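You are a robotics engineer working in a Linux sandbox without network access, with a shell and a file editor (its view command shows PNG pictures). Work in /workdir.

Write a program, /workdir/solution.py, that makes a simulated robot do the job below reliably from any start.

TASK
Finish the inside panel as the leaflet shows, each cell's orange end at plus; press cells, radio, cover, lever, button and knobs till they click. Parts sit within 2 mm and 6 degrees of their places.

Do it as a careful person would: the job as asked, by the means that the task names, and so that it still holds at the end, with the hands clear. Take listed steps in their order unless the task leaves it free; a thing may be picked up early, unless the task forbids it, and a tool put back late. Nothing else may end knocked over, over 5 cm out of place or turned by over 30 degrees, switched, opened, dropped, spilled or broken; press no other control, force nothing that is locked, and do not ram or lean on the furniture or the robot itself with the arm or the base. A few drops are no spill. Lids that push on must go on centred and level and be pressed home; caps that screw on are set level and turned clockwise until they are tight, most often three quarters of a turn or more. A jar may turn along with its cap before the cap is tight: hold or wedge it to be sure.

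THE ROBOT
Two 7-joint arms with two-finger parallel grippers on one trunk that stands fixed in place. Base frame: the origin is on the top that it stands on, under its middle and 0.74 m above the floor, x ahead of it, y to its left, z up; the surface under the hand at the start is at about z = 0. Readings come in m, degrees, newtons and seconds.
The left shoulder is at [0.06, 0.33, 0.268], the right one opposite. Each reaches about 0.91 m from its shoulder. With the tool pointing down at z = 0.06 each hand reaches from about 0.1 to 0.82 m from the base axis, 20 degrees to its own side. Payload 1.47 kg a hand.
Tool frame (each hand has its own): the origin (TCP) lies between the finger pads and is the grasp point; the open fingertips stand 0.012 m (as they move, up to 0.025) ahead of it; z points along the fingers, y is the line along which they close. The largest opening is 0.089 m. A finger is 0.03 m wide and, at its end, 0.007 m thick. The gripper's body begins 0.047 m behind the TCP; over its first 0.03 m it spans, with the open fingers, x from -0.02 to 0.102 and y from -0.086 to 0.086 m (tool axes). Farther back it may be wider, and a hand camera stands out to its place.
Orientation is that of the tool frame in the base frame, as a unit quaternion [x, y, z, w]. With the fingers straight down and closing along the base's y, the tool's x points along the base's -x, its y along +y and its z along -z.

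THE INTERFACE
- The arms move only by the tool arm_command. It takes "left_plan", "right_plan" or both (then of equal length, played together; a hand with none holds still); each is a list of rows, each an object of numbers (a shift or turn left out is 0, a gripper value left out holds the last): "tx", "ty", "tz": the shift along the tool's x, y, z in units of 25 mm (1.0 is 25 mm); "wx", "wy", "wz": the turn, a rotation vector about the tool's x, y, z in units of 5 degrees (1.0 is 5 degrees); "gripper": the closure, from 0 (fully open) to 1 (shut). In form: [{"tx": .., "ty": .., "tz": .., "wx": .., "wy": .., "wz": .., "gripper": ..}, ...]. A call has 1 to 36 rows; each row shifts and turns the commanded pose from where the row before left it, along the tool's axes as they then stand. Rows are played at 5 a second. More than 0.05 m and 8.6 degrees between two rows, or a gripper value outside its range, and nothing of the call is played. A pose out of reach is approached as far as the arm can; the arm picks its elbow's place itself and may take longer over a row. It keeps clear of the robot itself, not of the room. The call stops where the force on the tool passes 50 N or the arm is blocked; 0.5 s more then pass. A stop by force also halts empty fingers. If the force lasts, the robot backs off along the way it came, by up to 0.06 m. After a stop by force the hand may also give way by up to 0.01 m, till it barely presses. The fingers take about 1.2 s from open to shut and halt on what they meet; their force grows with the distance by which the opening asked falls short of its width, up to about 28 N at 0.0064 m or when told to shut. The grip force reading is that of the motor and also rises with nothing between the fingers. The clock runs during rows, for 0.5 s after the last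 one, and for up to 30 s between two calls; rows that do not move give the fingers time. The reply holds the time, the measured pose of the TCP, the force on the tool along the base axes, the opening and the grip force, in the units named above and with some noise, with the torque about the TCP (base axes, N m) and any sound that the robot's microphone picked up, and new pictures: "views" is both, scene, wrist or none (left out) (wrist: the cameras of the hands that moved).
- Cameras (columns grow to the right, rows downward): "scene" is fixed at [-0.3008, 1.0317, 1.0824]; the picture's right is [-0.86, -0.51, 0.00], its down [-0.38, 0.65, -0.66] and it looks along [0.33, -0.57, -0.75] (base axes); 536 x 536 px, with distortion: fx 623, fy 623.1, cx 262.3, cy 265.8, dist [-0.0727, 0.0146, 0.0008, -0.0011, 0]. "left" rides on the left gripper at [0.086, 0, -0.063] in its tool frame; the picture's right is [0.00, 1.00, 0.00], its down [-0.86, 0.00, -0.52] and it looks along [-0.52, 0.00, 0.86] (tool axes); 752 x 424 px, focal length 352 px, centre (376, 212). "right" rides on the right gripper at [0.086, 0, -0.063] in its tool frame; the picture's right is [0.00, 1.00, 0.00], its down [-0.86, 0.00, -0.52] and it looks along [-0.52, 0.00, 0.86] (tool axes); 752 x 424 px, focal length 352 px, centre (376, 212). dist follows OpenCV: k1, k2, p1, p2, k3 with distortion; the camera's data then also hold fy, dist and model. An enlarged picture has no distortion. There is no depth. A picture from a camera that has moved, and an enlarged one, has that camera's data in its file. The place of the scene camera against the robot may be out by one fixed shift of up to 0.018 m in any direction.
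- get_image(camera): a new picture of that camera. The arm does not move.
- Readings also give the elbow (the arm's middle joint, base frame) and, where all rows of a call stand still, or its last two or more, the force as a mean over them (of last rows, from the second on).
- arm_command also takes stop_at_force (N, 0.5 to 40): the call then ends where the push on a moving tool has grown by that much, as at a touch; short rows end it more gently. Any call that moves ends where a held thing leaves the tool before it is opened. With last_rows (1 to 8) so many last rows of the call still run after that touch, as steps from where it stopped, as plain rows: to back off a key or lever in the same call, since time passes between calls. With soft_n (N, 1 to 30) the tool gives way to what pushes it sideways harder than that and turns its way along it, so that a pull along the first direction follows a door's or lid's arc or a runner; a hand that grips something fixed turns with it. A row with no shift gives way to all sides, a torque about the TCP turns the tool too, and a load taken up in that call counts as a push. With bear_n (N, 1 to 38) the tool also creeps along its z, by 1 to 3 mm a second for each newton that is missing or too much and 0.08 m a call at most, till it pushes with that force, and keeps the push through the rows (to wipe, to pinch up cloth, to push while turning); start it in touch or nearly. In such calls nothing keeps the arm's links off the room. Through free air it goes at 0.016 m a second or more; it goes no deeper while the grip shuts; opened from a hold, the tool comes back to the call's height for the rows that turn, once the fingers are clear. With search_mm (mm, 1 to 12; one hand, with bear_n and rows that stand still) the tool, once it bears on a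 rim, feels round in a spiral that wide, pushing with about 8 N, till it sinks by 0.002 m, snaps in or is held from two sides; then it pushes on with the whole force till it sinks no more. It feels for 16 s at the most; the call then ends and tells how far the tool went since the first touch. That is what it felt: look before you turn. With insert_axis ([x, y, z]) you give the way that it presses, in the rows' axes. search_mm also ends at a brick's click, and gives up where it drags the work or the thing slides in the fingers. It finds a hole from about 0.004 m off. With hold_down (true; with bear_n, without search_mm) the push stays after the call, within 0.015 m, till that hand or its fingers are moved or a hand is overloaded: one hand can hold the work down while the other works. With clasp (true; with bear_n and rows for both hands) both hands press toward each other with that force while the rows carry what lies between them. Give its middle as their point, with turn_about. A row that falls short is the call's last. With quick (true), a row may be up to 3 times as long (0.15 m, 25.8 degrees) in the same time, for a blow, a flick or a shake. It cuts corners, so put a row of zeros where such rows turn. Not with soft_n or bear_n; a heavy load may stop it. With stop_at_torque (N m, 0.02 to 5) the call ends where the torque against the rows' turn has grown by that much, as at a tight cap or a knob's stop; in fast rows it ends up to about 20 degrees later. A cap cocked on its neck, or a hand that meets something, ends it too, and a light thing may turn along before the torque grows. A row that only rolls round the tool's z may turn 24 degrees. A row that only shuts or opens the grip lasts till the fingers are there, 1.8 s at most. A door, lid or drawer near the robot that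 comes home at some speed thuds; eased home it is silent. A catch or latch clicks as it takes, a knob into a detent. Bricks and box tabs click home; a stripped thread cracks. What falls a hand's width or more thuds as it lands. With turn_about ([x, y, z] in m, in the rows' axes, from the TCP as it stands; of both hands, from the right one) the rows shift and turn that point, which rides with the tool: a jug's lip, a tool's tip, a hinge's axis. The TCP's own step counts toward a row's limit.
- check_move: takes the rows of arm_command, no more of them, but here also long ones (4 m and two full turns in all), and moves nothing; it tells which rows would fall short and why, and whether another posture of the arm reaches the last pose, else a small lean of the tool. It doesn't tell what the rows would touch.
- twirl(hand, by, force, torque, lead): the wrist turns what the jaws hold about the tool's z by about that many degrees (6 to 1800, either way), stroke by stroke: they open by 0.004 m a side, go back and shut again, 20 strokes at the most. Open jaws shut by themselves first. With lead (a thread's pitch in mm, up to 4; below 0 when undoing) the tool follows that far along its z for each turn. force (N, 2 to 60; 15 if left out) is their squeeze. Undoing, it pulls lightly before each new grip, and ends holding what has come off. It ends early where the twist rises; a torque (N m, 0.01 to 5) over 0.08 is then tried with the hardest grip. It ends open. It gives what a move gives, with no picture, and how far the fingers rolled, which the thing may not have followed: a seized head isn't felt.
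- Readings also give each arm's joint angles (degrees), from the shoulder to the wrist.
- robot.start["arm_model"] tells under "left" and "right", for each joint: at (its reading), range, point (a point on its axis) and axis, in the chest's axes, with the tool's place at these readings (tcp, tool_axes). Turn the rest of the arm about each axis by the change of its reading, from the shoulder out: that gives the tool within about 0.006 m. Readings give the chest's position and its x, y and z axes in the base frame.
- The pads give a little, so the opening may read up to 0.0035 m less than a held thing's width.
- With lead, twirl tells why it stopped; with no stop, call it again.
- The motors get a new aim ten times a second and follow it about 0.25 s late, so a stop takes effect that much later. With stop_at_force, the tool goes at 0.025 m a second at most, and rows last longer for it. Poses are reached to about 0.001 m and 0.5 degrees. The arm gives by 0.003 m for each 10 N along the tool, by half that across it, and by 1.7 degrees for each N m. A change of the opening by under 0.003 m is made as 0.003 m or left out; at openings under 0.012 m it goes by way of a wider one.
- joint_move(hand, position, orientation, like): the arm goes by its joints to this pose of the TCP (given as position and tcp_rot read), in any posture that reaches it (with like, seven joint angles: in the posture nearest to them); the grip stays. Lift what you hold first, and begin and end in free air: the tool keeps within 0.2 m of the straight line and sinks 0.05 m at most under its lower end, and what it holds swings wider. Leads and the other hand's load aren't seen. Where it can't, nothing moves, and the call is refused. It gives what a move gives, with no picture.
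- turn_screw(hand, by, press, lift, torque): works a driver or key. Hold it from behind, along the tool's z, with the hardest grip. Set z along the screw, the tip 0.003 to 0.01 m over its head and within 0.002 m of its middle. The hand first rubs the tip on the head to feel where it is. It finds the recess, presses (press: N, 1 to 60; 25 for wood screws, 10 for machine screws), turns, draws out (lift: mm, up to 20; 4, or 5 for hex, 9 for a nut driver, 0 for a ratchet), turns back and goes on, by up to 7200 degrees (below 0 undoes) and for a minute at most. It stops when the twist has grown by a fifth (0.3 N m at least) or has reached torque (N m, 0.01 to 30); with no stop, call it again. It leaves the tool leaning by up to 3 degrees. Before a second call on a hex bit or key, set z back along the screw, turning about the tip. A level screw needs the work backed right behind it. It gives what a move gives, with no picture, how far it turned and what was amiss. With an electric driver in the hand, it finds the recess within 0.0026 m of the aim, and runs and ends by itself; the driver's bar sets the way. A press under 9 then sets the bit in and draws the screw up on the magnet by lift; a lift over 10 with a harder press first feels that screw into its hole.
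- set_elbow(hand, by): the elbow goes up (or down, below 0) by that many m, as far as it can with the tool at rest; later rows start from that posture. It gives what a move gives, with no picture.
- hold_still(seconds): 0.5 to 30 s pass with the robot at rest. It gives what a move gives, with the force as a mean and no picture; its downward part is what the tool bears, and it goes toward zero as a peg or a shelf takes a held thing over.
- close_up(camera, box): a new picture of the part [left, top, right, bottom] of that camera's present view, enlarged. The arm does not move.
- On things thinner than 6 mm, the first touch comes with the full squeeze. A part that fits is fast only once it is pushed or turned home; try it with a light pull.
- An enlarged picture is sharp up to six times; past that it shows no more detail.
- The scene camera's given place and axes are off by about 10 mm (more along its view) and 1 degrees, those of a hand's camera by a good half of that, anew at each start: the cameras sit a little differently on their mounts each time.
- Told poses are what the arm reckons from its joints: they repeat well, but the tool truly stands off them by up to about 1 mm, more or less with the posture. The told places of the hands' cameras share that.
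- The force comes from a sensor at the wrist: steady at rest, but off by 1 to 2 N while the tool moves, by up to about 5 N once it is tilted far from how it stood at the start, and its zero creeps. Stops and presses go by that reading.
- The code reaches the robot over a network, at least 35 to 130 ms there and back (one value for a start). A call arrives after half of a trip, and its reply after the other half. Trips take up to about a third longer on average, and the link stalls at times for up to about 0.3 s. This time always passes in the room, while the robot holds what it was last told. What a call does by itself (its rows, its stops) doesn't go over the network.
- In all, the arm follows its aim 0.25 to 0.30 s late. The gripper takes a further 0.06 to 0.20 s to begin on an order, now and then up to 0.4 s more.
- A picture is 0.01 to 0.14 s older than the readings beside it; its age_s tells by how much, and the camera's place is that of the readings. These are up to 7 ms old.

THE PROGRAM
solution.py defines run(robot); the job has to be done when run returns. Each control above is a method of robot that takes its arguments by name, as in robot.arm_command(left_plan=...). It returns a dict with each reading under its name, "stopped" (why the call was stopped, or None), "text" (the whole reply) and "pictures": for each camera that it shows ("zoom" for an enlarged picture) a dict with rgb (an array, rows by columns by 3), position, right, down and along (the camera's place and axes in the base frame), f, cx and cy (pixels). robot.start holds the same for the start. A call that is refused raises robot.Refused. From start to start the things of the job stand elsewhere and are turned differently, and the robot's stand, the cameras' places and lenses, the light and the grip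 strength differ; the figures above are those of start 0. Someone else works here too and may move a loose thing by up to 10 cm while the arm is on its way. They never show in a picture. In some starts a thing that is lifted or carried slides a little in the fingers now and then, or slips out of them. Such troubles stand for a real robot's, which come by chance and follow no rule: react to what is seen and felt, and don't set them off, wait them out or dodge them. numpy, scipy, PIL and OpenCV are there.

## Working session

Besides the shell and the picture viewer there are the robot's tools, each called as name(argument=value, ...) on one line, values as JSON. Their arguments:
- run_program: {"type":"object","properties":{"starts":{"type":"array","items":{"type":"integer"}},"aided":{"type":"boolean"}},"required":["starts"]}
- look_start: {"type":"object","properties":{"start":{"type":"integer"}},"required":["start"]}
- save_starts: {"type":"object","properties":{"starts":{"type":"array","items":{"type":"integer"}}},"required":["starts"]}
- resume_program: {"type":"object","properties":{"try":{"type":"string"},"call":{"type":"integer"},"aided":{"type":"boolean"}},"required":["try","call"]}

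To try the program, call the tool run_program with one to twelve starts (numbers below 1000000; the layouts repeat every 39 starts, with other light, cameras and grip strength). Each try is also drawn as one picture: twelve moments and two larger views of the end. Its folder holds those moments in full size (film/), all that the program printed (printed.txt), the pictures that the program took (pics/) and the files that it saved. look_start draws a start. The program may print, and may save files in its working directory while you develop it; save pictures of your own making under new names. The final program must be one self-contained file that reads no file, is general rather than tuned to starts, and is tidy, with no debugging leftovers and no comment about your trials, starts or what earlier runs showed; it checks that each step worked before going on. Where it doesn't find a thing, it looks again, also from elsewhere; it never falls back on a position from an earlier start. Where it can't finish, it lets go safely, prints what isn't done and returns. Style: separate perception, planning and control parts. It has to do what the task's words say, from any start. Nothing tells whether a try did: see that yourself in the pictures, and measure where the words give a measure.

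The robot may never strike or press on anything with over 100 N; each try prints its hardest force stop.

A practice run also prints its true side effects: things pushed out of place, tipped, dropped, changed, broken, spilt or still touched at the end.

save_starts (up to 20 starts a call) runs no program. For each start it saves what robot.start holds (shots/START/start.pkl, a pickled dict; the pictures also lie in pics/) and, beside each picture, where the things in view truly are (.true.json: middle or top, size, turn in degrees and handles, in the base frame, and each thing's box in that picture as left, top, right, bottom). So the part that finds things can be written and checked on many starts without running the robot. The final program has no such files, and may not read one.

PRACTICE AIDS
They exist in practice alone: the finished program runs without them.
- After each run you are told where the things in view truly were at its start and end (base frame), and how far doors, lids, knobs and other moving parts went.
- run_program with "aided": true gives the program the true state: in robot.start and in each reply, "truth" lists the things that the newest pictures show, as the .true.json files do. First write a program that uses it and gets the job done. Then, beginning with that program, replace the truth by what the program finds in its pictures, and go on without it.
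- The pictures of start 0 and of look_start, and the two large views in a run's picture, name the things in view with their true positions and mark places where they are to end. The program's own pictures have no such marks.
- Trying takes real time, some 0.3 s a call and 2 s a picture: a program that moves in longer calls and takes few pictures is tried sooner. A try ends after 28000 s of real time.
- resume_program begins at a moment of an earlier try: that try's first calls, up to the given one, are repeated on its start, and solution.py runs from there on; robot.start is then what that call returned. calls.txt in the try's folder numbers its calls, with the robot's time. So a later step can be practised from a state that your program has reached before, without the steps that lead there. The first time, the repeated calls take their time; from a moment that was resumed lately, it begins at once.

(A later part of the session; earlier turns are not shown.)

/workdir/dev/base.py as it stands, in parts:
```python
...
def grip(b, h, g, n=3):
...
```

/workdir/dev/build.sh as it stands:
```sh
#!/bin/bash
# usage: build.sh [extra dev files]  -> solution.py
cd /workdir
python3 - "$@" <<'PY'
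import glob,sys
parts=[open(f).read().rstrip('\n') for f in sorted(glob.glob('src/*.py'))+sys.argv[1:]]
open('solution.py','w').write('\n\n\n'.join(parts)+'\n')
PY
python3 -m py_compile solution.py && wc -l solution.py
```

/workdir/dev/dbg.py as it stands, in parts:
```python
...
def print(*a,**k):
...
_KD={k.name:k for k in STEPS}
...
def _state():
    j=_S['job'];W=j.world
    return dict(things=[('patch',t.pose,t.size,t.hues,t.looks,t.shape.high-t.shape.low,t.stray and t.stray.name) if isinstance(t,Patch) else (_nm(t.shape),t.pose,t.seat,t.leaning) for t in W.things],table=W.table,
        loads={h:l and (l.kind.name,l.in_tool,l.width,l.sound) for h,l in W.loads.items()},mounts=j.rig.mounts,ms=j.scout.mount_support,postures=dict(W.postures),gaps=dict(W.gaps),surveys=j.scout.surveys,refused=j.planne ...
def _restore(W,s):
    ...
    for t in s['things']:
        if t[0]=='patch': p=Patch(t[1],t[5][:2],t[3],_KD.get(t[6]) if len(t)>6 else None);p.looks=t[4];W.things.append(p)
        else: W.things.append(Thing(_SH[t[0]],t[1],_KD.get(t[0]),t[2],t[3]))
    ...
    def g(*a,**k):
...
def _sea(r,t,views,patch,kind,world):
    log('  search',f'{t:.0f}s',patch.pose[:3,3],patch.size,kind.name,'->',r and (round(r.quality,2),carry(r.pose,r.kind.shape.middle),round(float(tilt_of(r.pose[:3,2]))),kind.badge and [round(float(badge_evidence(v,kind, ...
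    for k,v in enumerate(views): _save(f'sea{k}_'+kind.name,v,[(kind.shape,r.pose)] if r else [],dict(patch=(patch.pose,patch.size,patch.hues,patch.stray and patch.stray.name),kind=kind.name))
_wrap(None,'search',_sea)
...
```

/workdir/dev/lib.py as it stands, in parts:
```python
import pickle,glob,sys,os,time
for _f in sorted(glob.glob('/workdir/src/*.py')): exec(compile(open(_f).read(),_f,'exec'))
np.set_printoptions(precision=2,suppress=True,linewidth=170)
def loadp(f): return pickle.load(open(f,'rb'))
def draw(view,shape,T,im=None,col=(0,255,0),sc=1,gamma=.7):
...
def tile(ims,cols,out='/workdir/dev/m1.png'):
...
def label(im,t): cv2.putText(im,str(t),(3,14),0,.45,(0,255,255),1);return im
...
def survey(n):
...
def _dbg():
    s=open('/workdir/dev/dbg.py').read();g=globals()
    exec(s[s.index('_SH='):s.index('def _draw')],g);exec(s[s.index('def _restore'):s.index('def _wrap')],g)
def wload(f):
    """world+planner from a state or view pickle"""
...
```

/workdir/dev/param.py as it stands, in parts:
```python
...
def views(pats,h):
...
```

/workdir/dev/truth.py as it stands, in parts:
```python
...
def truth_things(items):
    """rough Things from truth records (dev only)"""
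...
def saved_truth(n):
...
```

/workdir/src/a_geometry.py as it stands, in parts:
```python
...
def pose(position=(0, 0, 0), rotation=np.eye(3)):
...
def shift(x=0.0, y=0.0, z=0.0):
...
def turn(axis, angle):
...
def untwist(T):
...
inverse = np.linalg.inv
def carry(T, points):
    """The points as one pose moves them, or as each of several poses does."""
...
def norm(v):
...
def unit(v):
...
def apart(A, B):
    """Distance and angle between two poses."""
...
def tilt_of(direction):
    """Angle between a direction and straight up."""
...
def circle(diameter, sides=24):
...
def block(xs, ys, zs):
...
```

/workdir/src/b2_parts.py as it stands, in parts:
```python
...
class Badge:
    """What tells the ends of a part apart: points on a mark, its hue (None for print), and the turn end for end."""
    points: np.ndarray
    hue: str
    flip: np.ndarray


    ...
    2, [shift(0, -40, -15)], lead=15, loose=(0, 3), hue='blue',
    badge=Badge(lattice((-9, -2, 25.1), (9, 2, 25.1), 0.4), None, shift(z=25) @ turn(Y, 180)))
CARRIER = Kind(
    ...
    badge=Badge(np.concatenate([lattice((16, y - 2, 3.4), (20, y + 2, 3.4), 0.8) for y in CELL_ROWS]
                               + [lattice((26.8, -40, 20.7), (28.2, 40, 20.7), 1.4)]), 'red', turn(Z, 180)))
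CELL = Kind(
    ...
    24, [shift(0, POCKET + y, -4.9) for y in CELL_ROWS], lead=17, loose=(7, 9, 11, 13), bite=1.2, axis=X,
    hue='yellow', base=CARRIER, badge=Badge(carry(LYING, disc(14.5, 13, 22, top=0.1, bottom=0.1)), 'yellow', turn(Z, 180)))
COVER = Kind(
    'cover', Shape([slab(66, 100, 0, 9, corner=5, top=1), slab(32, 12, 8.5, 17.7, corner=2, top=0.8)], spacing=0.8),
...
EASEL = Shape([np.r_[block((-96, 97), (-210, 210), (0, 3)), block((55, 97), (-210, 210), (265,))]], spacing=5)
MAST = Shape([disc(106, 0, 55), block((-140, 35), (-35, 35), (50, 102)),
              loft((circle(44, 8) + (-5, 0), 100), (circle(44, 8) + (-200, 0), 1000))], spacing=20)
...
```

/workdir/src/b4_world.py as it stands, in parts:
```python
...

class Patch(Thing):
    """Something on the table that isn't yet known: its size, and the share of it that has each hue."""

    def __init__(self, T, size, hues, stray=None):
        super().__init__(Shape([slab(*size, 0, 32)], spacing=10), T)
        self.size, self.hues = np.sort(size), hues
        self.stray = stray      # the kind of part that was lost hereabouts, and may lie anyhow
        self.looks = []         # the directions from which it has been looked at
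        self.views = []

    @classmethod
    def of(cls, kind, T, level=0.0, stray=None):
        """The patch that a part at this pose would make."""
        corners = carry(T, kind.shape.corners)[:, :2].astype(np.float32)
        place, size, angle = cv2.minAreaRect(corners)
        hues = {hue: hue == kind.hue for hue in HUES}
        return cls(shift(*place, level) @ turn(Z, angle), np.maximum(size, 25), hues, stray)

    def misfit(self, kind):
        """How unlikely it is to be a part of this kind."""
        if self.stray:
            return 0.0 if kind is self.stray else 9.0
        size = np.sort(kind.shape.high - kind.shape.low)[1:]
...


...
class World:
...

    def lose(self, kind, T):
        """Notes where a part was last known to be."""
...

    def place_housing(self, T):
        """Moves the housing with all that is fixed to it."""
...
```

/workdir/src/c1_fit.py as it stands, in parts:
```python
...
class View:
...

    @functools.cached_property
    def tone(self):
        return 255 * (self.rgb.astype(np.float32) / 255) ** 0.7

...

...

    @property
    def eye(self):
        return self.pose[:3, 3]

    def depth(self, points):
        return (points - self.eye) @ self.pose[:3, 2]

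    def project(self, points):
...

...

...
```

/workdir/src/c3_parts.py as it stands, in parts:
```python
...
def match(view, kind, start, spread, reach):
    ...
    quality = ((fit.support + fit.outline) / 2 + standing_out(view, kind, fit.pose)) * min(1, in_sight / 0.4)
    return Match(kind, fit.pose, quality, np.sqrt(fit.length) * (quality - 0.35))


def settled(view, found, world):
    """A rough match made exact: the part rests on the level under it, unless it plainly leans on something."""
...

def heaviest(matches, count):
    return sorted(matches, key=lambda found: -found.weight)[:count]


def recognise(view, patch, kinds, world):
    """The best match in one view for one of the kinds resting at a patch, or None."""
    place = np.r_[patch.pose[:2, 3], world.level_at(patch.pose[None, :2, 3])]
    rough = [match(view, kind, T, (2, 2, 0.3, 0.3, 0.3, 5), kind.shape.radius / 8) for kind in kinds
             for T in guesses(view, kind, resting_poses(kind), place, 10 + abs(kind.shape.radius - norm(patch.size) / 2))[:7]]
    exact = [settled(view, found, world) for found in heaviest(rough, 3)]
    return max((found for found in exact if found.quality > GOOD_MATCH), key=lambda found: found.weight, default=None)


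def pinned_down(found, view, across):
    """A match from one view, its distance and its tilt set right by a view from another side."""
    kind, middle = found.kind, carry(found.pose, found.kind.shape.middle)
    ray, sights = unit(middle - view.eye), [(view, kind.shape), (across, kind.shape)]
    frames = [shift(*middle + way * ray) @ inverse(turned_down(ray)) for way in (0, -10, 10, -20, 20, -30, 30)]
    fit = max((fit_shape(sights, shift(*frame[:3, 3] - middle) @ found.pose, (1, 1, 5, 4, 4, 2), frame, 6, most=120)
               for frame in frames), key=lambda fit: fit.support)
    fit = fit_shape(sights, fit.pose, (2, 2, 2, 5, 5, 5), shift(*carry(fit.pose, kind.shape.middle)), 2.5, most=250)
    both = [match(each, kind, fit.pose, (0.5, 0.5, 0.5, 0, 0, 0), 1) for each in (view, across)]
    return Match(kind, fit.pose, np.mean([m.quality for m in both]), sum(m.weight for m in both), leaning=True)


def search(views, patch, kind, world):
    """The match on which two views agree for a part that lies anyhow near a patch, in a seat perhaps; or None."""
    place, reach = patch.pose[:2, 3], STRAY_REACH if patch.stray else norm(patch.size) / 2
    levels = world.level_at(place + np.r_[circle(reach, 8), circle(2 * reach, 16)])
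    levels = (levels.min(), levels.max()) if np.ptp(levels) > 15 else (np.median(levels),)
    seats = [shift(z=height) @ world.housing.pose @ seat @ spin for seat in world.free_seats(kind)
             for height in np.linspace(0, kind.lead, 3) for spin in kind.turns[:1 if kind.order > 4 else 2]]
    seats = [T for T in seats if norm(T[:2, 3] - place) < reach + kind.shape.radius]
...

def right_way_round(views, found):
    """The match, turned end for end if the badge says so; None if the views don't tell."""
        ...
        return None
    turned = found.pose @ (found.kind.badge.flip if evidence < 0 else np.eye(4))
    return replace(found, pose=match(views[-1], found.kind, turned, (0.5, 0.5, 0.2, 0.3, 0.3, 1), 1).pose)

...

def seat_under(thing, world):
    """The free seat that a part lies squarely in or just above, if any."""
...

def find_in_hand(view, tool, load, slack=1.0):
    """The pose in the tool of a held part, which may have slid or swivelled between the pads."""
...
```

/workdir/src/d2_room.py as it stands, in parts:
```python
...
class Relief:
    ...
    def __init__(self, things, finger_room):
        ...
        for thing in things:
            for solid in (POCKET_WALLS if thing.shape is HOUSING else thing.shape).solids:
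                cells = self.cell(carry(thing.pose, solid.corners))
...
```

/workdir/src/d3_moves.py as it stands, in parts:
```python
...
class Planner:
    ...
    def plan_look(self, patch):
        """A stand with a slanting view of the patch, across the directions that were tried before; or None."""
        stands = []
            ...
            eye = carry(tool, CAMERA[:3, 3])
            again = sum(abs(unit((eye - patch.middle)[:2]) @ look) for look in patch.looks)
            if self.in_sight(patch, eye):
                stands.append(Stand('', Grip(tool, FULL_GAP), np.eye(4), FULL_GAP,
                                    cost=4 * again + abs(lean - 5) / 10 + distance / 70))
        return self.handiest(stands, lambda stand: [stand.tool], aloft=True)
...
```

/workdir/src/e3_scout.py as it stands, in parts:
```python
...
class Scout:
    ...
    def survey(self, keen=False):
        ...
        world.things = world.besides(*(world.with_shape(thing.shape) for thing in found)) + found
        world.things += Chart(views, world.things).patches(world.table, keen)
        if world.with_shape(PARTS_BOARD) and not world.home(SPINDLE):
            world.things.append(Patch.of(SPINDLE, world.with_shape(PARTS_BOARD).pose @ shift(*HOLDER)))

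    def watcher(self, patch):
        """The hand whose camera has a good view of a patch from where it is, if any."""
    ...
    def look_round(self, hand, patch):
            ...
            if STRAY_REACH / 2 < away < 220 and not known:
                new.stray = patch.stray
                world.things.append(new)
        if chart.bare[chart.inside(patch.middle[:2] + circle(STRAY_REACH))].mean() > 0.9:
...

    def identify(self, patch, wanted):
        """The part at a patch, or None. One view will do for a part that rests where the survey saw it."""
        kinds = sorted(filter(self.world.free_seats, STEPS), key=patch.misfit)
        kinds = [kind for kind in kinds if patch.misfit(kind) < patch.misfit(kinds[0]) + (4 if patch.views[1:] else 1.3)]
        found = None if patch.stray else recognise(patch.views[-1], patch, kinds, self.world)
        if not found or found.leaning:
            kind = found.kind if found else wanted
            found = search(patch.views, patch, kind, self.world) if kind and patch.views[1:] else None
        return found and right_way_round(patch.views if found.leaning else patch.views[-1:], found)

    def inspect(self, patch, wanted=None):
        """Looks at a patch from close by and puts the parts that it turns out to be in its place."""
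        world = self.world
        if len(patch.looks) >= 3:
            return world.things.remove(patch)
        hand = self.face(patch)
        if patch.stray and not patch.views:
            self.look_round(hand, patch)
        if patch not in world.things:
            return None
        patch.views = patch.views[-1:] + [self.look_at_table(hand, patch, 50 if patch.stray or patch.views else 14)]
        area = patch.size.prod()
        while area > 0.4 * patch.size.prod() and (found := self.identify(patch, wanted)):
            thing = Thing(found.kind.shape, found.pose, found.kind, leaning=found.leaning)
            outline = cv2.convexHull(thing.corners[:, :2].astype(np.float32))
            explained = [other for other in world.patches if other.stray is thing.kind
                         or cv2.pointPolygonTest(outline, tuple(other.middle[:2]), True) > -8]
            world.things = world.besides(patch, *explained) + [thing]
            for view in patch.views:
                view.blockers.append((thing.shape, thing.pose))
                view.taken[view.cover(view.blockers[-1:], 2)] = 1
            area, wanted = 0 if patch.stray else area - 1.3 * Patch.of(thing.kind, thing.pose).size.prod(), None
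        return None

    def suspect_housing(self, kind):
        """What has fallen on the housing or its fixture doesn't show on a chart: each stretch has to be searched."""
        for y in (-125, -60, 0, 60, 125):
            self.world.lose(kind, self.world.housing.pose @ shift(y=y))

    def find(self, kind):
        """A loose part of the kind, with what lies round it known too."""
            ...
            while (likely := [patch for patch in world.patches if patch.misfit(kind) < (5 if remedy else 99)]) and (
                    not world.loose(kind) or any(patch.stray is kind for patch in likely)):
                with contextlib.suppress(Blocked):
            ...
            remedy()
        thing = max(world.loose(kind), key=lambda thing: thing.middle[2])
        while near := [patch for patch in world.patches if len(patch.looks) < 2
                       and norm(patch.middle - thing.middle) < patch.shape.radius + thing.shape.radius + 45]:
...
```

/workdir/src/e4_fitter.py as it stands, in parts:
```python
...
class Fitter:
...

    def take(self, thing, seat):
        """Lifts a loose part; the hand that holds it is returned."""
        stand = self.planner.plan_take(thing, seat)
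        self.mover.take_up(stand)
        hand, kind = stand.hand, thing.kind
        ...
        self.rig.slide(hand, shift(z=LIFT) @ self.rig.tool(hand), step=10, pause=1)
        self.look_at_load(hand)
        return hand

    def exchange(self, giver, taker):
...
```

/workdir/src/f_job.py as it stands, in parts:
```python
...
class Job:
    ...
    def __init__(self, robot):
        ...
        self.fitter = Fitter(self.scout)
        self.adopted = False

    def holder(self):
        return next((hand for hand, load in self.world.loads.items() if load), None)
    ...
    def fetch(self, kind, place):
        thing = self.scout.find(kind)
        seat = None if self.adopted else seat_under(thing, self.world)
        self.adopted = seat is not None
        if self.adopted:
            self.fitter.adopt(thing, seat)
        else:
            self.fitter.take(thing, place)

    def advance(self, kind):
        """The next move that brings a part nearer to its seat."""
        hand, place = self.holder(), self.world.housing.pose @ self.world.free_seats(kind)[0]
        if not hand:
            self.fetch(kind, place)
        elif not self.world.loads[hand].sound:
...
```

View /workdir/dev/m1.png

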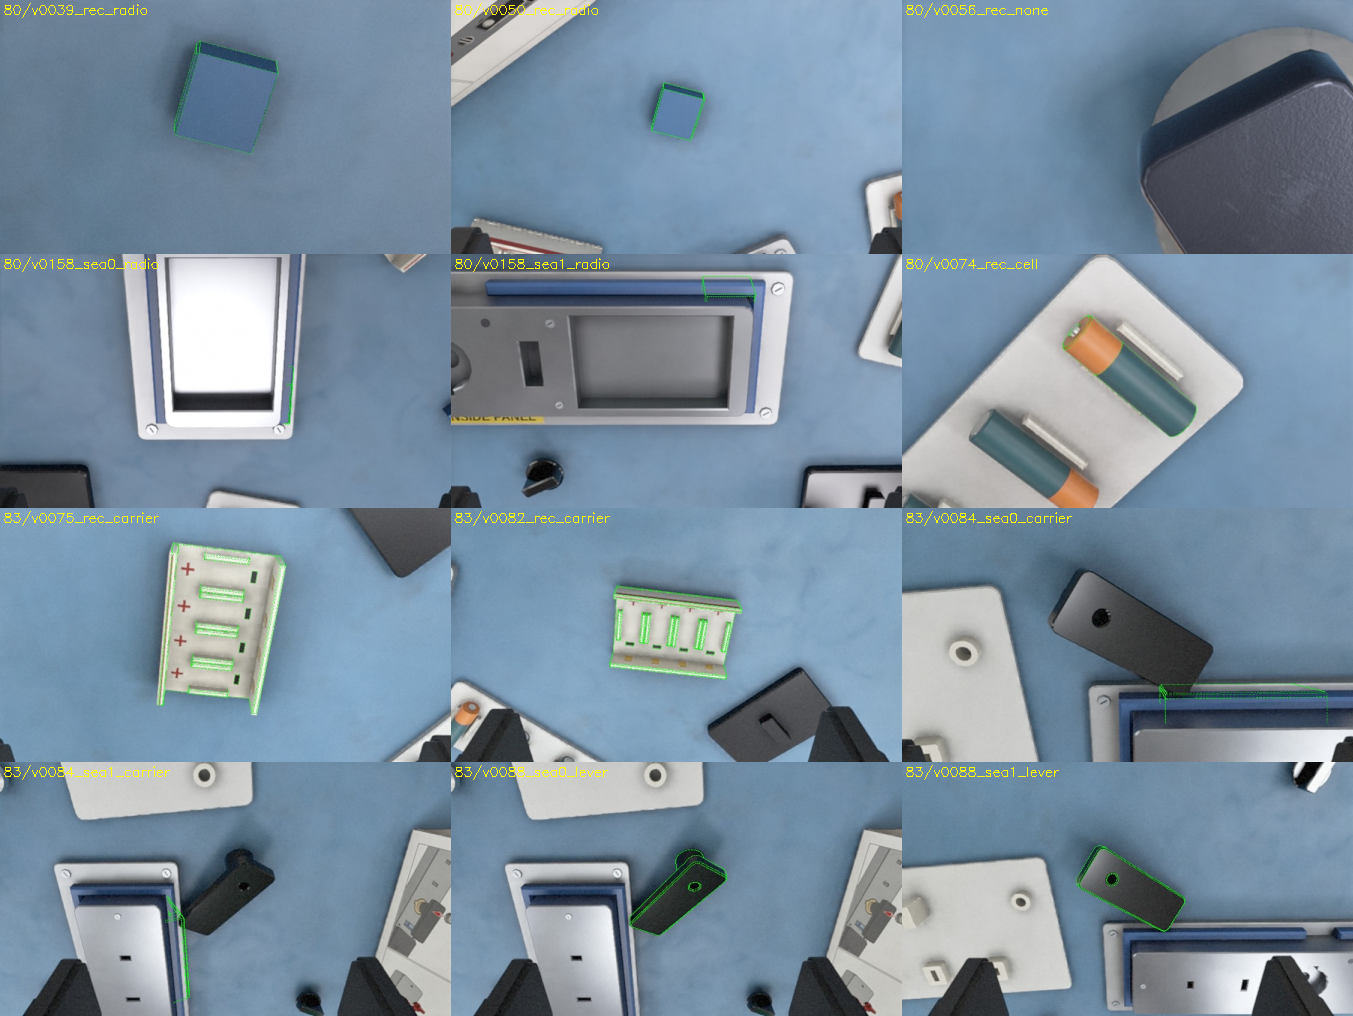

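```bash
cd /workdir && cat > /tmp/t.py <<'EOF'
exec(open('/workdir/dev/lib.py').read())
W,P=wload('/workdir/runs/025_start79/s0166.pkl')
c=W.loose(CELL)[0];B=W.with_shape(CELL_BOARD)
for c in W.loose(CELL): print(untwist(inverse(B.pose)@c.pose))
c=W.loose(CELL)[0]
G=grips_of(CELL);print(len(G))
rel,opt=P.take_options(c,G);print(len(opt))
tools=c.pose@np.array([g.tool for g in G]);print((tilt_of(-tools[:,:3,2])<65).sum(), tilt_of(-tools[:,:3,2]).min())
ims=[]
for f in ('025_start80/v0056_rec*.pkl','025_start80/v0058_rec*.pkl','025_start80/v0064_rec*.pkl','025_start80/v0121_rec*.pkl'):
    W,P,v,d=wload('/workdir/runs/'+f);v.blockers=[]
    S=Shape([disc(106, 0, 55), block((-140, 35), (-35, 35), (50, 102))],spacing=1)
    ims.append(draw(v,S,np.eye(4)))
tile(ims,2)
EOF
OMP_NUM_THREADS=1 python3 /tmp/t.py
```

```text
[  1.34 -25.27  12.46 157.53  -0.03   0.54]
[   0.16   71.69   12.     -0.26 -176.11  -35.06]
[ -0.86  22.9   11.96 157.59  -0.04   0.15]
[   0.13  -72.75   12.2    -0.26 -176.04  -35.01]
12300
0
0 115.21293408931263
```

View /workdir/dev/m1.png

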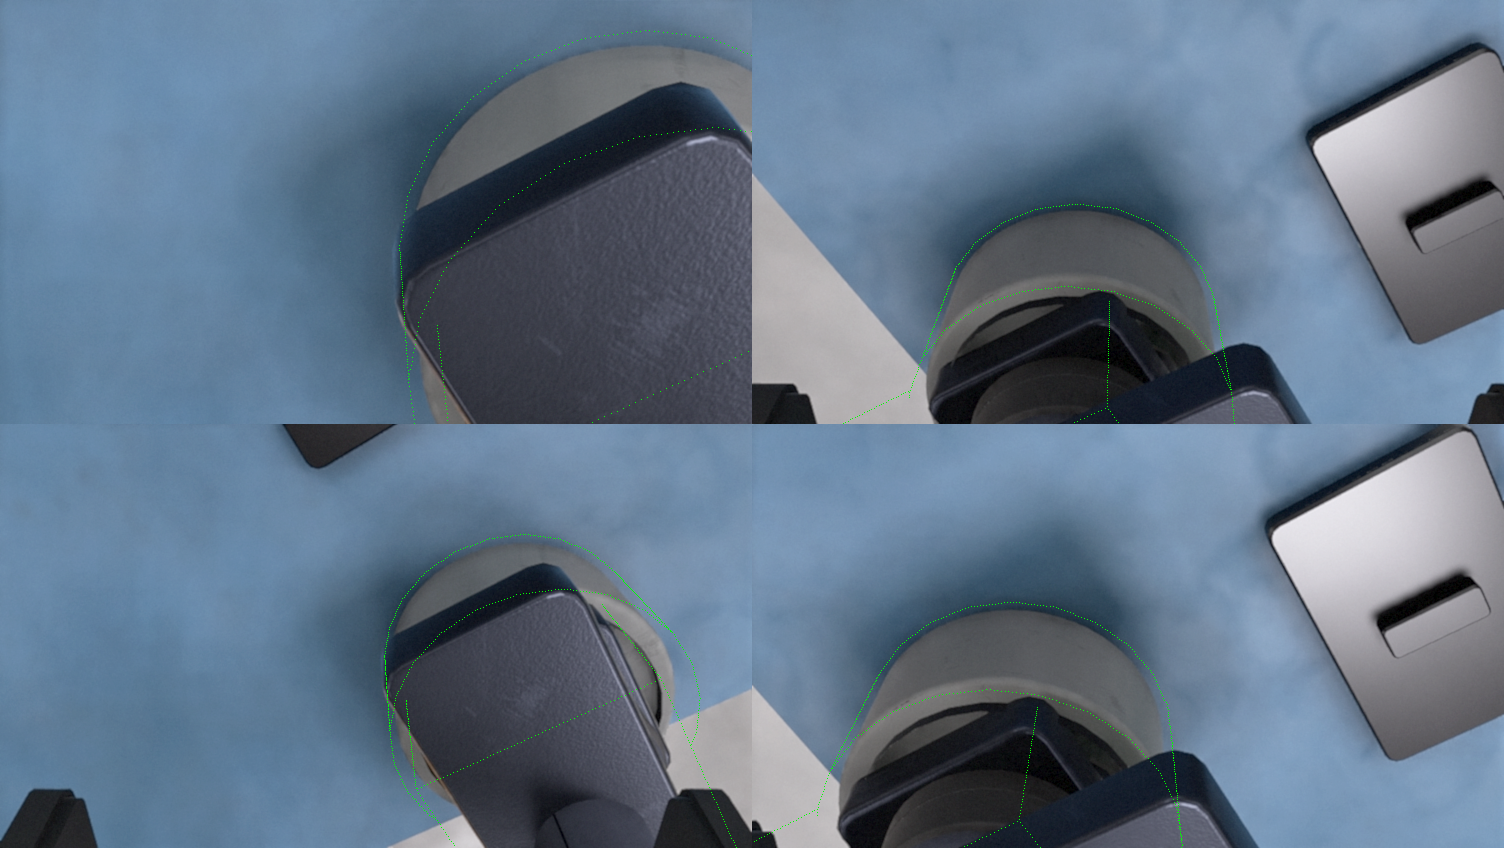

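```bash
cd /workdir && cat > /tmp/t.py <<'EOF'
exec(open('/workdir/dev/lib.py').read())
V=[wload('/workdir/runs/025_start80/'+f)[2] for f in ('v0056_rec*.pkl','v0058_rec*.pkl','v0064_rec*.pkl','v0121_rec*.pkl')]
def tri(obs):
    A=0;b=0
    for k,u in obs:
        d=unit(V[k].rays(u));M=np.eye(3)-np.outer(d,d);A=A+M;b=b+M@V[k].eye
    p=np.linalg.solve(A,b);return p,[V[k].project(p)-u for k,u in obs]
print([v.eye for v in V])
print(tri([(0,(408,282)),(2,(387,668-424))]))
print(tri([(0,(712,138)),(2,(558,592-424))]))
print(tri([(0,(408,282)),(1,(1262-752,378)),(3,(1193-752,786-424))]))
print(tri([(0,(712,138)),(1,(1262-752,378)),(3,(1193-752,786-424))]))
print(tri([(1,(1105-752,318)),(3,(1033-752,728-424))]))
EOF
OMP_NUM_THREADS=1 python3 /tmp/t.py
```

```text
[array([147.79, -12.96, 251.8 ]), array([103.14, 144.77, 250.52]), array([147.46, -12.18, 251.32]), array([114.7 , 129.43, 250.59])]
(array([136.81,  -7.45, 230.41]), [array([-14.18,   1.39]), array([ 8.19, -0.79])])
(array([119.4 , -15.98, 197.56]), [array([-7.87,  0.89]), array([ 4.47, -0.5 ])])
(array([ 71.45,  23.88, 102.15]), [array([-5.54, -6.6 ]), array([-0.98,  1.49]), array([-2.55,  2.7 ])])
(array([ 53.17, -20.89,  48.35]), [array([-51.77, -43.18]), array([-18.42,  11.7 ]), array([-0.04, 21.86])])
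(array([29.55, 28.71, 52.76]), [array([-0.29,  0.93]), array([ 0.34, -1.03])])
```

```bash
cd /workdir && cat > /tmp/t.py <<'EOF'
exec(open('/workdir/dev/lib.py').read())
S=Shape([disc(100, 0, 52), block((-140, 72), (-25, 25), (90, 102))],spacing=2)
ims=[]
for n in (39,43,47,57,64,73):
    W,V,T=survey(n)
    near=sorted(V,key=lambda v:norm(v.eye[:2]))[:2]
    for v in near:
        v.blockers=[];u=v.project(np.array([0,0,60.])).astype(int)
        im=cv2.copyMakeBorder(draw(v,S,np.eye(4),sc=2),400,400,400,400,0);x,y=2*u+400
        ims.append(label(im[y-170:y+170,x-180:x+180].copy(),f'{n} {v.eye.round()}'))
tile(ims,4)
EOF
OMP_NUM_THREADS=1 python3 /tmp/t.py
```

```text
(no output)
```

View /workdir/dev/m1.png

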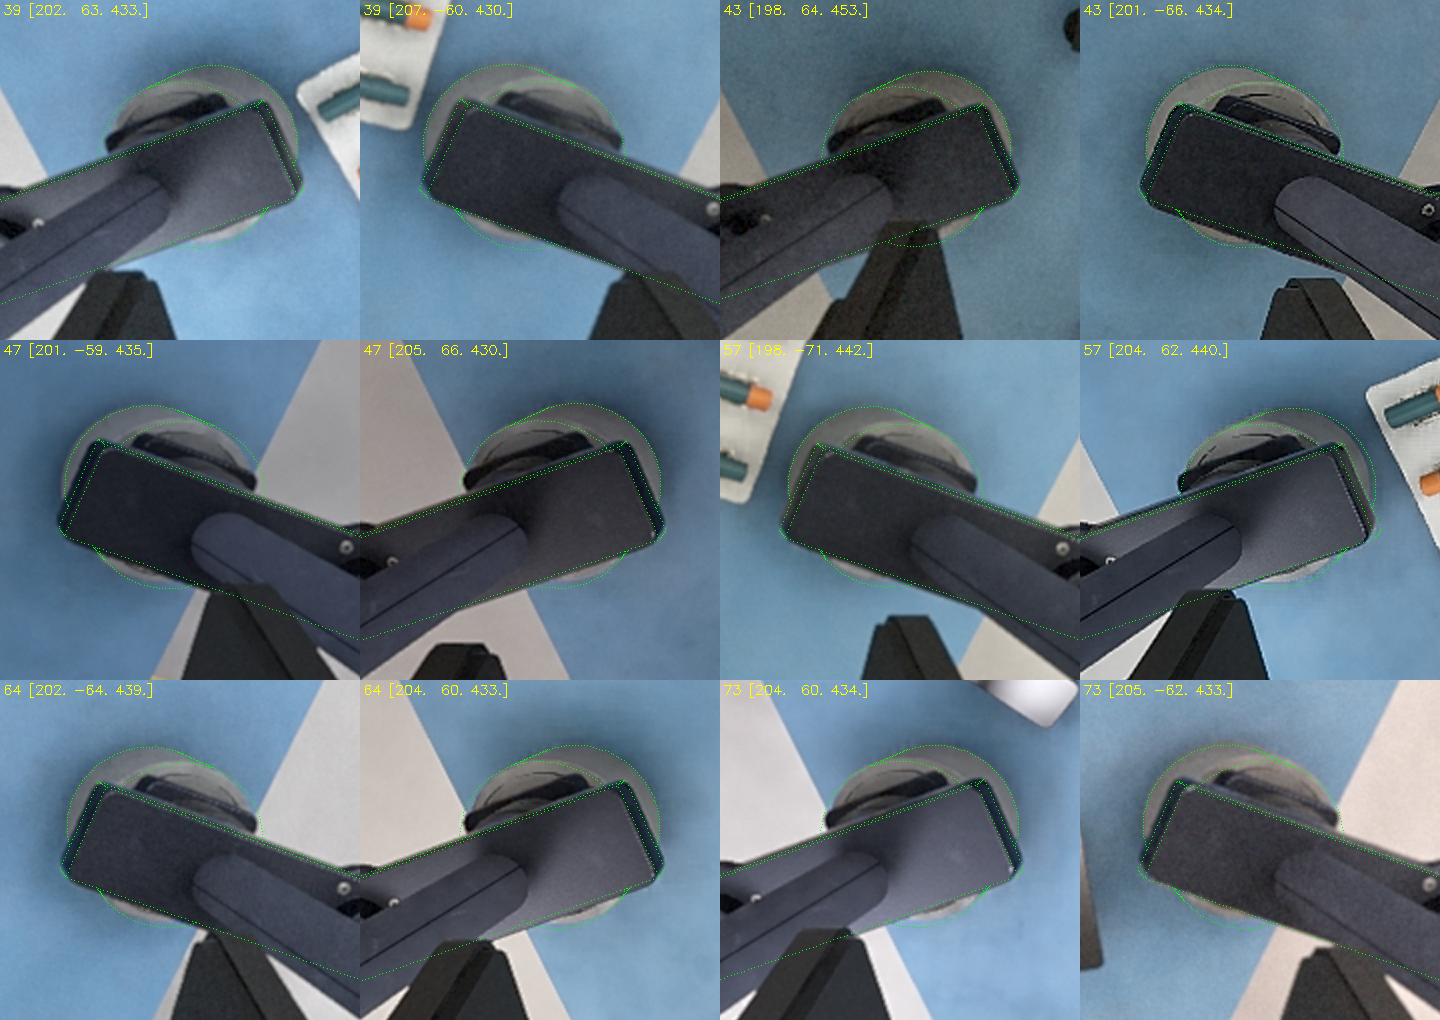

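```bash
cd /workdir && cat > dev/ed.py <<'EOF'
def sub(f,a,b,n=1):
    f=f if '/' in f else next(x for x in __import__('glob').glob('/workdir/src/*.py') if x.split('/')[-1].startswith(f))
    s=open(f).read()
    assert s.count(a)>=1,(f,a)
    if n==1: assert s.count(a)==1,(f,a,s.count(a))
    open(f,'w').write(s.replace(a,b))
def between(f,a,b,new):
    """replace from the start of a up to the start of b (b=None: to the end)"""
    f=f if '/' in f else next(x for x in __import__('glob').glob('/workdir/src/*.py') if x.split('/')[-1].startswith(f))
    s=open(f).read();assert s.count(a)==1,(f,a,s.count(a));i=s.index(a);j=len(s) if b is None else s.index(b,i+1)
    open(f,'w').write(s[:i]+new+s[j:])
EOF
python3 - <<'EOF'
exec(open('/workdir/dev/ed.py').read())
sub('b2',"block((-140, 35), (-35, 35), (50, 102)),","block((-140, 35), (-35, 35), (50, 90)), block((-140, 73), (-26, 26), (86, 103)),")
sub('b2','''    """What tells the ends of a part apart: points on a mark, its hue (None for print), and the turn end for end."""
    points: np.ndarray
    hue: str
    flip: np.ndarray
''','''    """A mark that tells the ends of a part apart."""
    points: np.ndarray
    hue: str                    # None for print
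    flip: np.ndarray            # turns the part end for end
    facing: np.ndarray          # the line along which it is seen best
''')
sub('b2',"None, shift(z=25) @ turn(Y, 180)))","None, shift(z=25) @ turn(Y, 180), Z))")
sub('b2',"'red', turn(Z, 180)))","'red', turn(Z, 180), Y))")
sub('b2',"hue='yellow', base=CARRIER, badge=Badge(carry(LYING, disc(14.5, 13, 22, top=0.1, bottom=0.1)), 'yellow', turn(Z, 180)))",
"hue='yellow', base=CARRIER,\n    badge=Badge(carry(LYING, disc(14.5, 13, 22, top=0.1, bottom=0.1)), 'yellow', turn(Z, 180), Y))")
sub('b2','''    @functools.cached_property
    def filling''','''    def upright(self, T):
        """The same pose with a part that can roll rolled until its z points highest."""
        return T @ turn(X, -np.degrees(np.arctan2(T[2, 1], T[2, 2]))) if self.axis is X else T

    @functools.cached_property
    def filling''')

between('b4','class Patch(Thing):','    def misfit','''class Patch(Thing):
    """Something on the table that isn't yet known: its size, and the share of it that has each hue."""

    def __init__(self, T, size, hues):
        super().__init__(Shape([slab(*size, 0, 32)], spacing=10), T)
        self.size, self.hues = np.sort(size), hues
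        self.suspect = None     # the kind of part that it is thought to be
        self.stray = False      # whether that part has fallen or been moved, so that it may lie anyhow
        self.looks = []         # the directions from which it has been looked at
        self.toward = np.zeros(2)       # the line along which to look next
        self.views = []

    @classmethod
    def of(cls, kind, T, level=0.0):
        """The patch that a part at this pose would make."""
        place, size, angle = cv2.minAreaRect(carry(T, kind.shape.corners)[:, :2].astype(np.float32))
        patch = cls(shift(*place, level) @ turn(Z, angle), np.maximum(size, 25), {})
        patch.suspect = kind
        return patch

''')
sub('b4','''        if self.stray:
            return 0.0 if kind is self.stray else 9.0''','''        if self.suspect:
            return -1.0 if kind is self.suspect else 9.0''')
between('b4','    def lose(','    def place_housing','''    def ground_under(self, points, slack=1.5):
        """Heights of the known things under each point, and at four places just beside it: (5, n)."""
        places = points[:, :2] + np.r_[[(0, 0)], circle(2 * slack, 4)][:, None]
        near = [thing for thing in self.besides(*self.patches) if thing.shape not in (MAST, ARM_FOOT, EASEL)
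                and norm(points - thing.middle).min() < thing.shape.radius + 40]
        return np.max([np.zeros(places.shape[:2])] + [solid.roof(thing.pose, places) for thing in near
                                                      for solid in thing.solids], axis=0)

    def lose(self, kind, T):
        """Notes where a part was last known to be."""
        self.things.append(Patch.of(kind, T, self.level_at(carry(T, [kind.shape.middle])[:, :2]).item()))
        self.things[-1].stray = True

''')
sub('b4','''    @property
    def corners(self):''','''    @property
    def solids(self):
        """What it takes up; the housing's pocket is free."""
        return (POCKET_WALLS if self.shape is HOUSING else self.shape).solids

    @property
    def corners(self):''')
sub('d2',"for solid in (POCKET_WALLS if thing.shape is HOUSING else thing.shape).solids:","for solid in thing.solids:")

sub('c3',"    return Match(kind, fit.pose, quality, np.sqrt(fit.length) * (quality - 0.35))","    return Match(kind, kind.upright(fit.pose), quality, np.sqrt(fit.length) * (quality - 0.35))")
between('c3','def settled(','def recognise(','''def heaviest(matches, count):
    return sorted(matches, key=lambda found: -found.weight)[:count]


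def laid_down(view, found, world):
    """The match with the part resting on the level under it, in the way that is nearest to how it seemed."""
    kind, middle = found.kind, carry(found.pose, found.kind.shape.middle)
    downs = -np.concatenate([rest @ kind.turns for rest in resting_poses(kind)])[:, 2, :3] @ found.pose[:3, :3].T
    down = downs[downs[:, 2].argmin()]
    if kind.order > 4 and 5 < tilt_of(found.pose[:3, :3] @ kind.axis) < 175:
        across = unit(np.cross(found.pose[:3, :3] @ kind.axis, Z))
        down = unit(down - across * (down @ across))
    T = shift(*middle) @ turned_down(down) @ shift(*-middle) @ found.pose
    corners = carry(T, kind.shape.corners)
    low = corners[:, 2].min()
    level = np.median(world.level_at(corners[corners[:, 2] < low + 1, :2]))
    start = shift(*view.on_level(view.project(middle), middle[2] + level - low) - middle) @ T
    return match(view, kind, start, (1, 1, 0.2, 0.3, 0.3, 2), 1.5)


def settled(view, found, world):
    """A rough match made exact: the part rests on the level under it, unless it plainly leans on something."""
    kind, lying = found.kind, laid_down(view, found, world)
    leaning = match(view, kind, lying.pose, (2, 2, 2, 6, 6, 4), kind.shape.radius / 6)
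    leaning = match(view, kind, leaning.pose, (1, 1, 1, 3, 3, 2), 2)
    lying, = heaviest([lying, laid_down(view, leaning, world)], 1)
    uneven = np.ptp(world.ground_under(carry(lying.pose, kind.shape.points[::7]))) > 1.5
    tilted = tilt_of((leaning.pose @ inverse(lying.pose))[:3, 2]) > (2 if uneven else 4)
    return replace(leaning, leaning=True) if tilted and leaning.quality > lying.quality + (0.04 if uneven else 0.12) else lying


''')
between('c3','def search(','def right_way_round(','''def seat_under(kind, T, world):
    """The free seat that a part lies squarely in or just above, if any."""
    for seat in (seat @ spin for seat in world.free_seats(kind) for spin in kind.turns):
        distance, angle = apart(world.housing.pose @ seat, T)
        if norm((T - world.housing.pose @ seat)[:2, 3]) < 2 and angle < 9 and distance < kind.lead:
            return seat
    return None


def possible(found, world):
    """Whether a part can be there: it neither hangs in the air nor lies inside something, other than its socket."""
    kind, points = found.kind, carry(found.pose, np.r_[found.kind.shape.points[::7], found.kind.shape.corners])
    over = points[:, 2] - world.ground_under(points)
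    ends = [found.pose] + ([found.pose @ kind.badge.flip] if kind.badge else [])
    return over.min() < 4 and over.max(axis=0).min() > -4 or any(
        norm((T - world.housing.pose @ seat)[:2, 3]) < 6 and abs(T[2, 2]) > 0.85 and T[2, 3] > HOUSING_TOP + seat[2, 3] - 3
        for T in ends for seat in world.free_seats(kind))


def search(views, patch, kind, world):
    """The match on which two views agree for a part that lies anyhow near a patch, in a seat perhaps; or None."""
    place, reach = patch.pose[:2, 3], STRAY_REACH if patch.stray else 10 + abs(kind.shape.radius - norm(patch.size) / 2)
    levels = world.level_at(place + np.r_[circle(reach, 8), circle(2 * reach, 16)])
    levels = (levels.min(), levels.max()) if np.ptp(levels) > 15 else (np.median(levels),)
    seats = [shift(z=height) @ world.housing.pose @ seat @ spin for seat in world.free_seats(kind)
             for height in np.linspace(0, kind.lead, 3) for spin in kind.turns[:1 if kind.order > 4 else 2]]
    seats = [T for T in seats if norm(T[:2, 3] - place) < reach + kind.shape.radius]
    best, ways = Match(kind, np.eye(4), 0.0, 0.0), [(resting_poses(kind), 8), (leaning_poses(kind), 20)]
    for (rests, count), (view, across) in itertools.product(ways[:len(patch.looks) - 1], (views[::-1], views)):
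        starts = [T for level in levels for T in guesses(view, kind, rests, np.r_[place, level], reach)[:count]]
        rough = [match(view, kind, T, (2, 2, 2, 7, 7, 6), kind.shape.radius / 5) for T in starts + seats]
        exact = [pinned_down(found, view, across) for found in heaviest(rough, 4)]
        best, = heaviest([found for found in exact if possible(found, world)] + [best], 1)
        if best.quality > GOOD_MATCH + 0.1:
            break
    if best.quality < GOOD_MATCH - 0.05:
        return None
    lying = laid_down(views[-1], best, world)
    near = norm(carry(lying.pose, kind.shape.corners) - carry(best.pose, kind.shape.corners)).max() < 4
    return lying if near and lying.quality > best.quality - 0.08 else best


''')
between('c3','def seat_under(thing, world):','def find_in_hand(','')
sub('c3',"return Match(kind, fit.pose, np.mean([m.quality for m in both]), sum(m.weight for m in both), leaning=True)",
"return Match(kind, kind.upright(fit.pose), np.mean([m.quality for m in both]), sum(m.weight for m in both), True)")
sub('c3',"    turned = found.pose @ (found.kind.badge.flip if evidence < 0 else np.eye(4))\n","    turned = found.pose @ (found.kind.badge.flip if evidence < 0 else np.eye(4))\n")

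sub('d3','''            again = sum(abs(unit((eye - patch.middle)[:2]) @ look) for look in patch.looks)
            if self.in_sight(patch, eye):
                stands.append(Stand('', Grip(tool, FULL_GAP), np.eye(4), FULL_GAP,
                                    cost=4 * again + abs(lean - 5) / 10 + distance / 70))''','''            side = unit((eye - patch.middle)[:2])
            cost = sum(10 * max(0, side @ look) for look in patch.looks) - 14 * abs(side @ patch.toward)
            if self.in_sight(patch, eye):
                stands.append(Stand('', Grip(tool, FULL_GAP), np.eye(4), FULL_GAP,
                                    cost=cost + abs(lean - 5) / 10 + distance / 70))''')
sub('d3','"""A stand with a slanting view of the patch, across the directions that were tried before; or None."""','"""A stand with a slanting view of the patch, from another side than before; or None."""')

sub('e3',"world.things.append(Patch.of(SPINDLE, world.with_shape(PARTS_BOARD).pose @ shift(*HOLDER)))","world.things.append(Thing(SPINDLE.shape, world.with_shape(PARTS_BOARD).pose @ shift(*HOLDER), SPINDLE))")
sub('e3',"                new.stray = patch.stray\n","                new.suspect, new.stray = patch.suspect, True\n")
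between('e3','    def identify(','    def suspect_housing(','''    def identify(self, patch, wanted):
        """The part at a patch, or None. One view will do for a part that rests where the survey saw it."""
        kinds, again = sorted(filter(self.world.free_seats, STEPS), key=patch.misfit), len(patch.views) > 1
        kinds = [kind for kind in kinds if patch.misfit(kind) < patch.misfit(kinds[0]) + (4 if again else 1.3)]
        found = None if patch.stray else recognise(patch.views[-1], patch, kinds, self.world)
        patch.suspect = found.kind if found else patch.suspect
        if not found or found.leaning:
            kind = patch.suspect or (wanted if wanted in kinds[:4] else None)
            found = search(patch.views, patch, kind, self.world) if kind and again else None
        if found and found.kind.badge:
            patch.toward = found.pose[:2, :3] @ found.kind.badge.facing
        return found and right_way_round(patch.views if found.leaning else patch.views[-1:], found)

    def enter(self, found, patch):
        """Puts a part on record in place of the patches that it explains."""
        thing = Thing(found.kind.shape, found.pose, found.kind, leaning=found.leaning)
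        outline = cv2.convexHull(thing.corners[:, :2].astype(np.float32))
        explained = [other for other in self.world.patches if other.stray and other.suspect is thing.kind
                     or cv2.pointPolygonTest(outline, tuple(other.middle[:2]), True) > -8]
        self.world.things = self.world.besides(patch, *explained) + [thing]
        for view in patch.views:
            view.blockers.append((thing.shape, thing.pose))
            view.taken[view.cover(view.blockers[-1:], 2)] = 1

    def inspect(self, patch, wanted=None):
        """Looks at a patch from close by; it may turn out to be one part, several or, after three looks, none."""
        if len(patch.looks) >= 3:
            self.world.things.remove(patch)
            return
        hand = self.face(patch)
        if patch.stray and not patch.views:
            self.look_round(hand, patch)
        if patch not in self.world.things:
            return
        margin = STRAY_REACH + 10 if patch.stray or (patch.views and not patch.suspect) else 14
        patch.views = patch.views[-1:] + [self.look_at_table(hand, patch, margin)]
        unexplained = 1.0
        while unexplained > 0.4 and (found := self.identify(patch, wanted)):
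            self.enter(found, patch)
            unexplained -= 1 if patch.stray else 1.3 * Patch.of(found.kind, found.pose).size.prod() / patch.size.prod()
            patch.suspect = wanted = None

''')
sub('e3',"any(patch.stray is kind for patch in likely)","any(patch.stray and patch.suspect is kind for patch in likely)")
sub('e3','''        thing = max(world.loose(kind), key=lambda thing: thing.middle[2])
''','''        thing = max(world.loose(kind), key=lambda thing: round(thing.middle[2] / 10))
''')
sub('f_job',"seat_under(thing, self.world)","seat_under(kind, thing.pose, self.world)")
sub('f_job','''        if self.adopted:
            self.fitter.adopt(thing, seat)
        else:
            self.fitter.take(thing, place)
''','''        if self.adopted:
            self.fitter.adopt(thing, seat)
        elif stand := self.planner.plan_take(thing, place):
            self.fitter.take(thing, stand)
        elif self.fresh_starts:
            self.fresh_starts, self.planner.refused = self.fresh_starts - 1, []
            self.scout.survey()
        else:
            raise GiveUp(f'no way was found to take the {kind.name}')
''')
sub('f_job',"        self.adopted = False\n\n    def holder","        self.adopted = False    # whether the part in work was last pressed where it had fallen\n        self.fresh_starts = 4\n\n    def holder")
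sub('e4','''    def take(self, thing, seat):
        """Lifts a loose part; the hand that holds it is returned."""
        stand = self.planner.plan_take(thing, seat)
''','''    def take(self, thing, stand):
        """Lifts a loose part."""
''')
sub('e4',"        self.look_at_load(hand)\n        return hand\n","        self.look_at_load(hand)\n")

f='/workdir/dev/dbg.py'
sub(f,"t.stray and t.stray.name)","t.suspect and t.suspect.name,t.stray)")
sub(f,"p=Patch(t[1],t[5][:2],t[3],_KD.get(t[6]) if len(t)>6 else None);p.looks=t[4]","p=Patch(t[1],t[5][:2],t[3]);p.looks=t[4];p.suspect,p.stray=(_KD.get(t[6]),t[7]) if len(t)>7 else (None,False)")
sub(f,"patch.hues,patch.stray and patch.stray.name),kind=kind.name)","patch.hues,patch.stray,len(patch.looks)),kind=kind.name)")
EOF
dev/build.sh dev/dbg.py; cat dev/t_plan.py
```

```text
2534 solution.py
exec(open('/workdir/dev/lib.py').read());exec(open('/workdir/dev/truth.py').read())
for n in map(int,sys.argv[1:]):
    st=loadp(f'shots/{n}/start.pkl');W=World(st);W.things+=truth_things(saved_truth(n))
    W.housing=next(t for t in W.things if t.shape is HOUSING)
    for h in OTHER: W.postures[h]=np.array(st[h+'_joint angles']);W.gaps[h]=88
    P=Planner(W);line=f'{n} H{W.housing.pose[:2,3].round().tolist()}'
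    for k in STEPS:
        for seat in k.seats:
            S=W.housing.pose@seat
            if not W.loose(k): W.things.append(Thing(k.shape,S,k,True));line+=f' | {k.name[:4]} unseen';continue
            th=W.loose(k)[0];t=time.time();b=P.plan_take(th,S)
            line+=f' | {k.name[:4]} '+(f'{b.hand[0].upper()} c{b.cost:.0f} t{tilt_of(-b.tool[:3,2]):.0f} w{b.grip.width:.0f}' if b else f'NONE {th.middle.round()}')+f' {time.time()-t:.0f}s'
            th.pose=S;th.home=True
    print(line,flush=True)
```

```bash
cd /workdir && python3 - <<'EOF'
exec(open('/workdir/dev/ed.py').read())
sub('e3','''        world.things += Chart(views, world.things).patches(world.table, keen)
        if world.with_shape(PARTS_BOARD) and not world.home(SPINDLE):
            world.things.append(Thing(SPINDLE.shape, world.with_shape(PARTS_BOARD).pose @ shift(*HOLDER), SPINDLE))
''','''        if world.with_shape(PARTS_BOARD) and not world.home(SPINDLE):
            world.things.append(Thing(SPINDLE.shape, world.with_shape(PARTS_BOARD).pose @ shift(*HOLDER), SPINDLE))
        world.things += Chart(views, world.things).patches(world.table, keen)
''')
EOF
cat > dev/t_plan.py <<'EOF'
exec(open('/workdir/dev/lib.py').read());exec(open('/workdir/dev/truth.py').read())
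only=os.environ.get('ONLY','').split(',')
for n in map(int,sys.argv[1:]):
    st=loadp(f'shots/{n}/start.pkl');W=World(st);W.things+=truth_things(saved_truth(n))
    for h in OTHER: W.postures[h]=np.array(st[h+'_joint angles']);W.gaps[h]=88
    P=Planner(W);line=f'{n}'
    for k in STEPS:
        for seat in k.seats:
            S=W.housing.pose@seat
            if not W.loose(k): W.things.append(Thing(k.shape,S,k,seat));continue
            th=W.loose(k)[0];t=time.time()
            if only==[''] or k.name in only:
                b=P.plan_take(th,S)
                if not b or b.cost>float(os.environ.get('OVER',0))+2*grips_of(k)[0].cost: line+=f' | {k.name[:4]} '+(f'{b.hand[0].upper()} c{b.cost:.0f} t{tilt_of(-b.tool[:3,2]):.0f} w{b.grip.width:.0f}' if b else f'NONE')+f' {th.middle[:2].round().astype(int)}'
            th.pose=S;th.seat=seat
    print(line,flush=True)
EOF
export OMP_NUM_THREADS=1; (OVER=12 python3 dev/t_plan.py $(seq 0 2 38) > /tmp/p0.txt 2>&1 & OVER=12 python3 dev/t_plan.py $(seq 1 2 37) > /tmp/p1.txt 2>&1; wait); sort -n /tmp/p0.txt /tmp/p1.txt
```

```text
Still running in the background as job /tmp/bash_jobs.1000/d053a00de633 (pid 5666).
```

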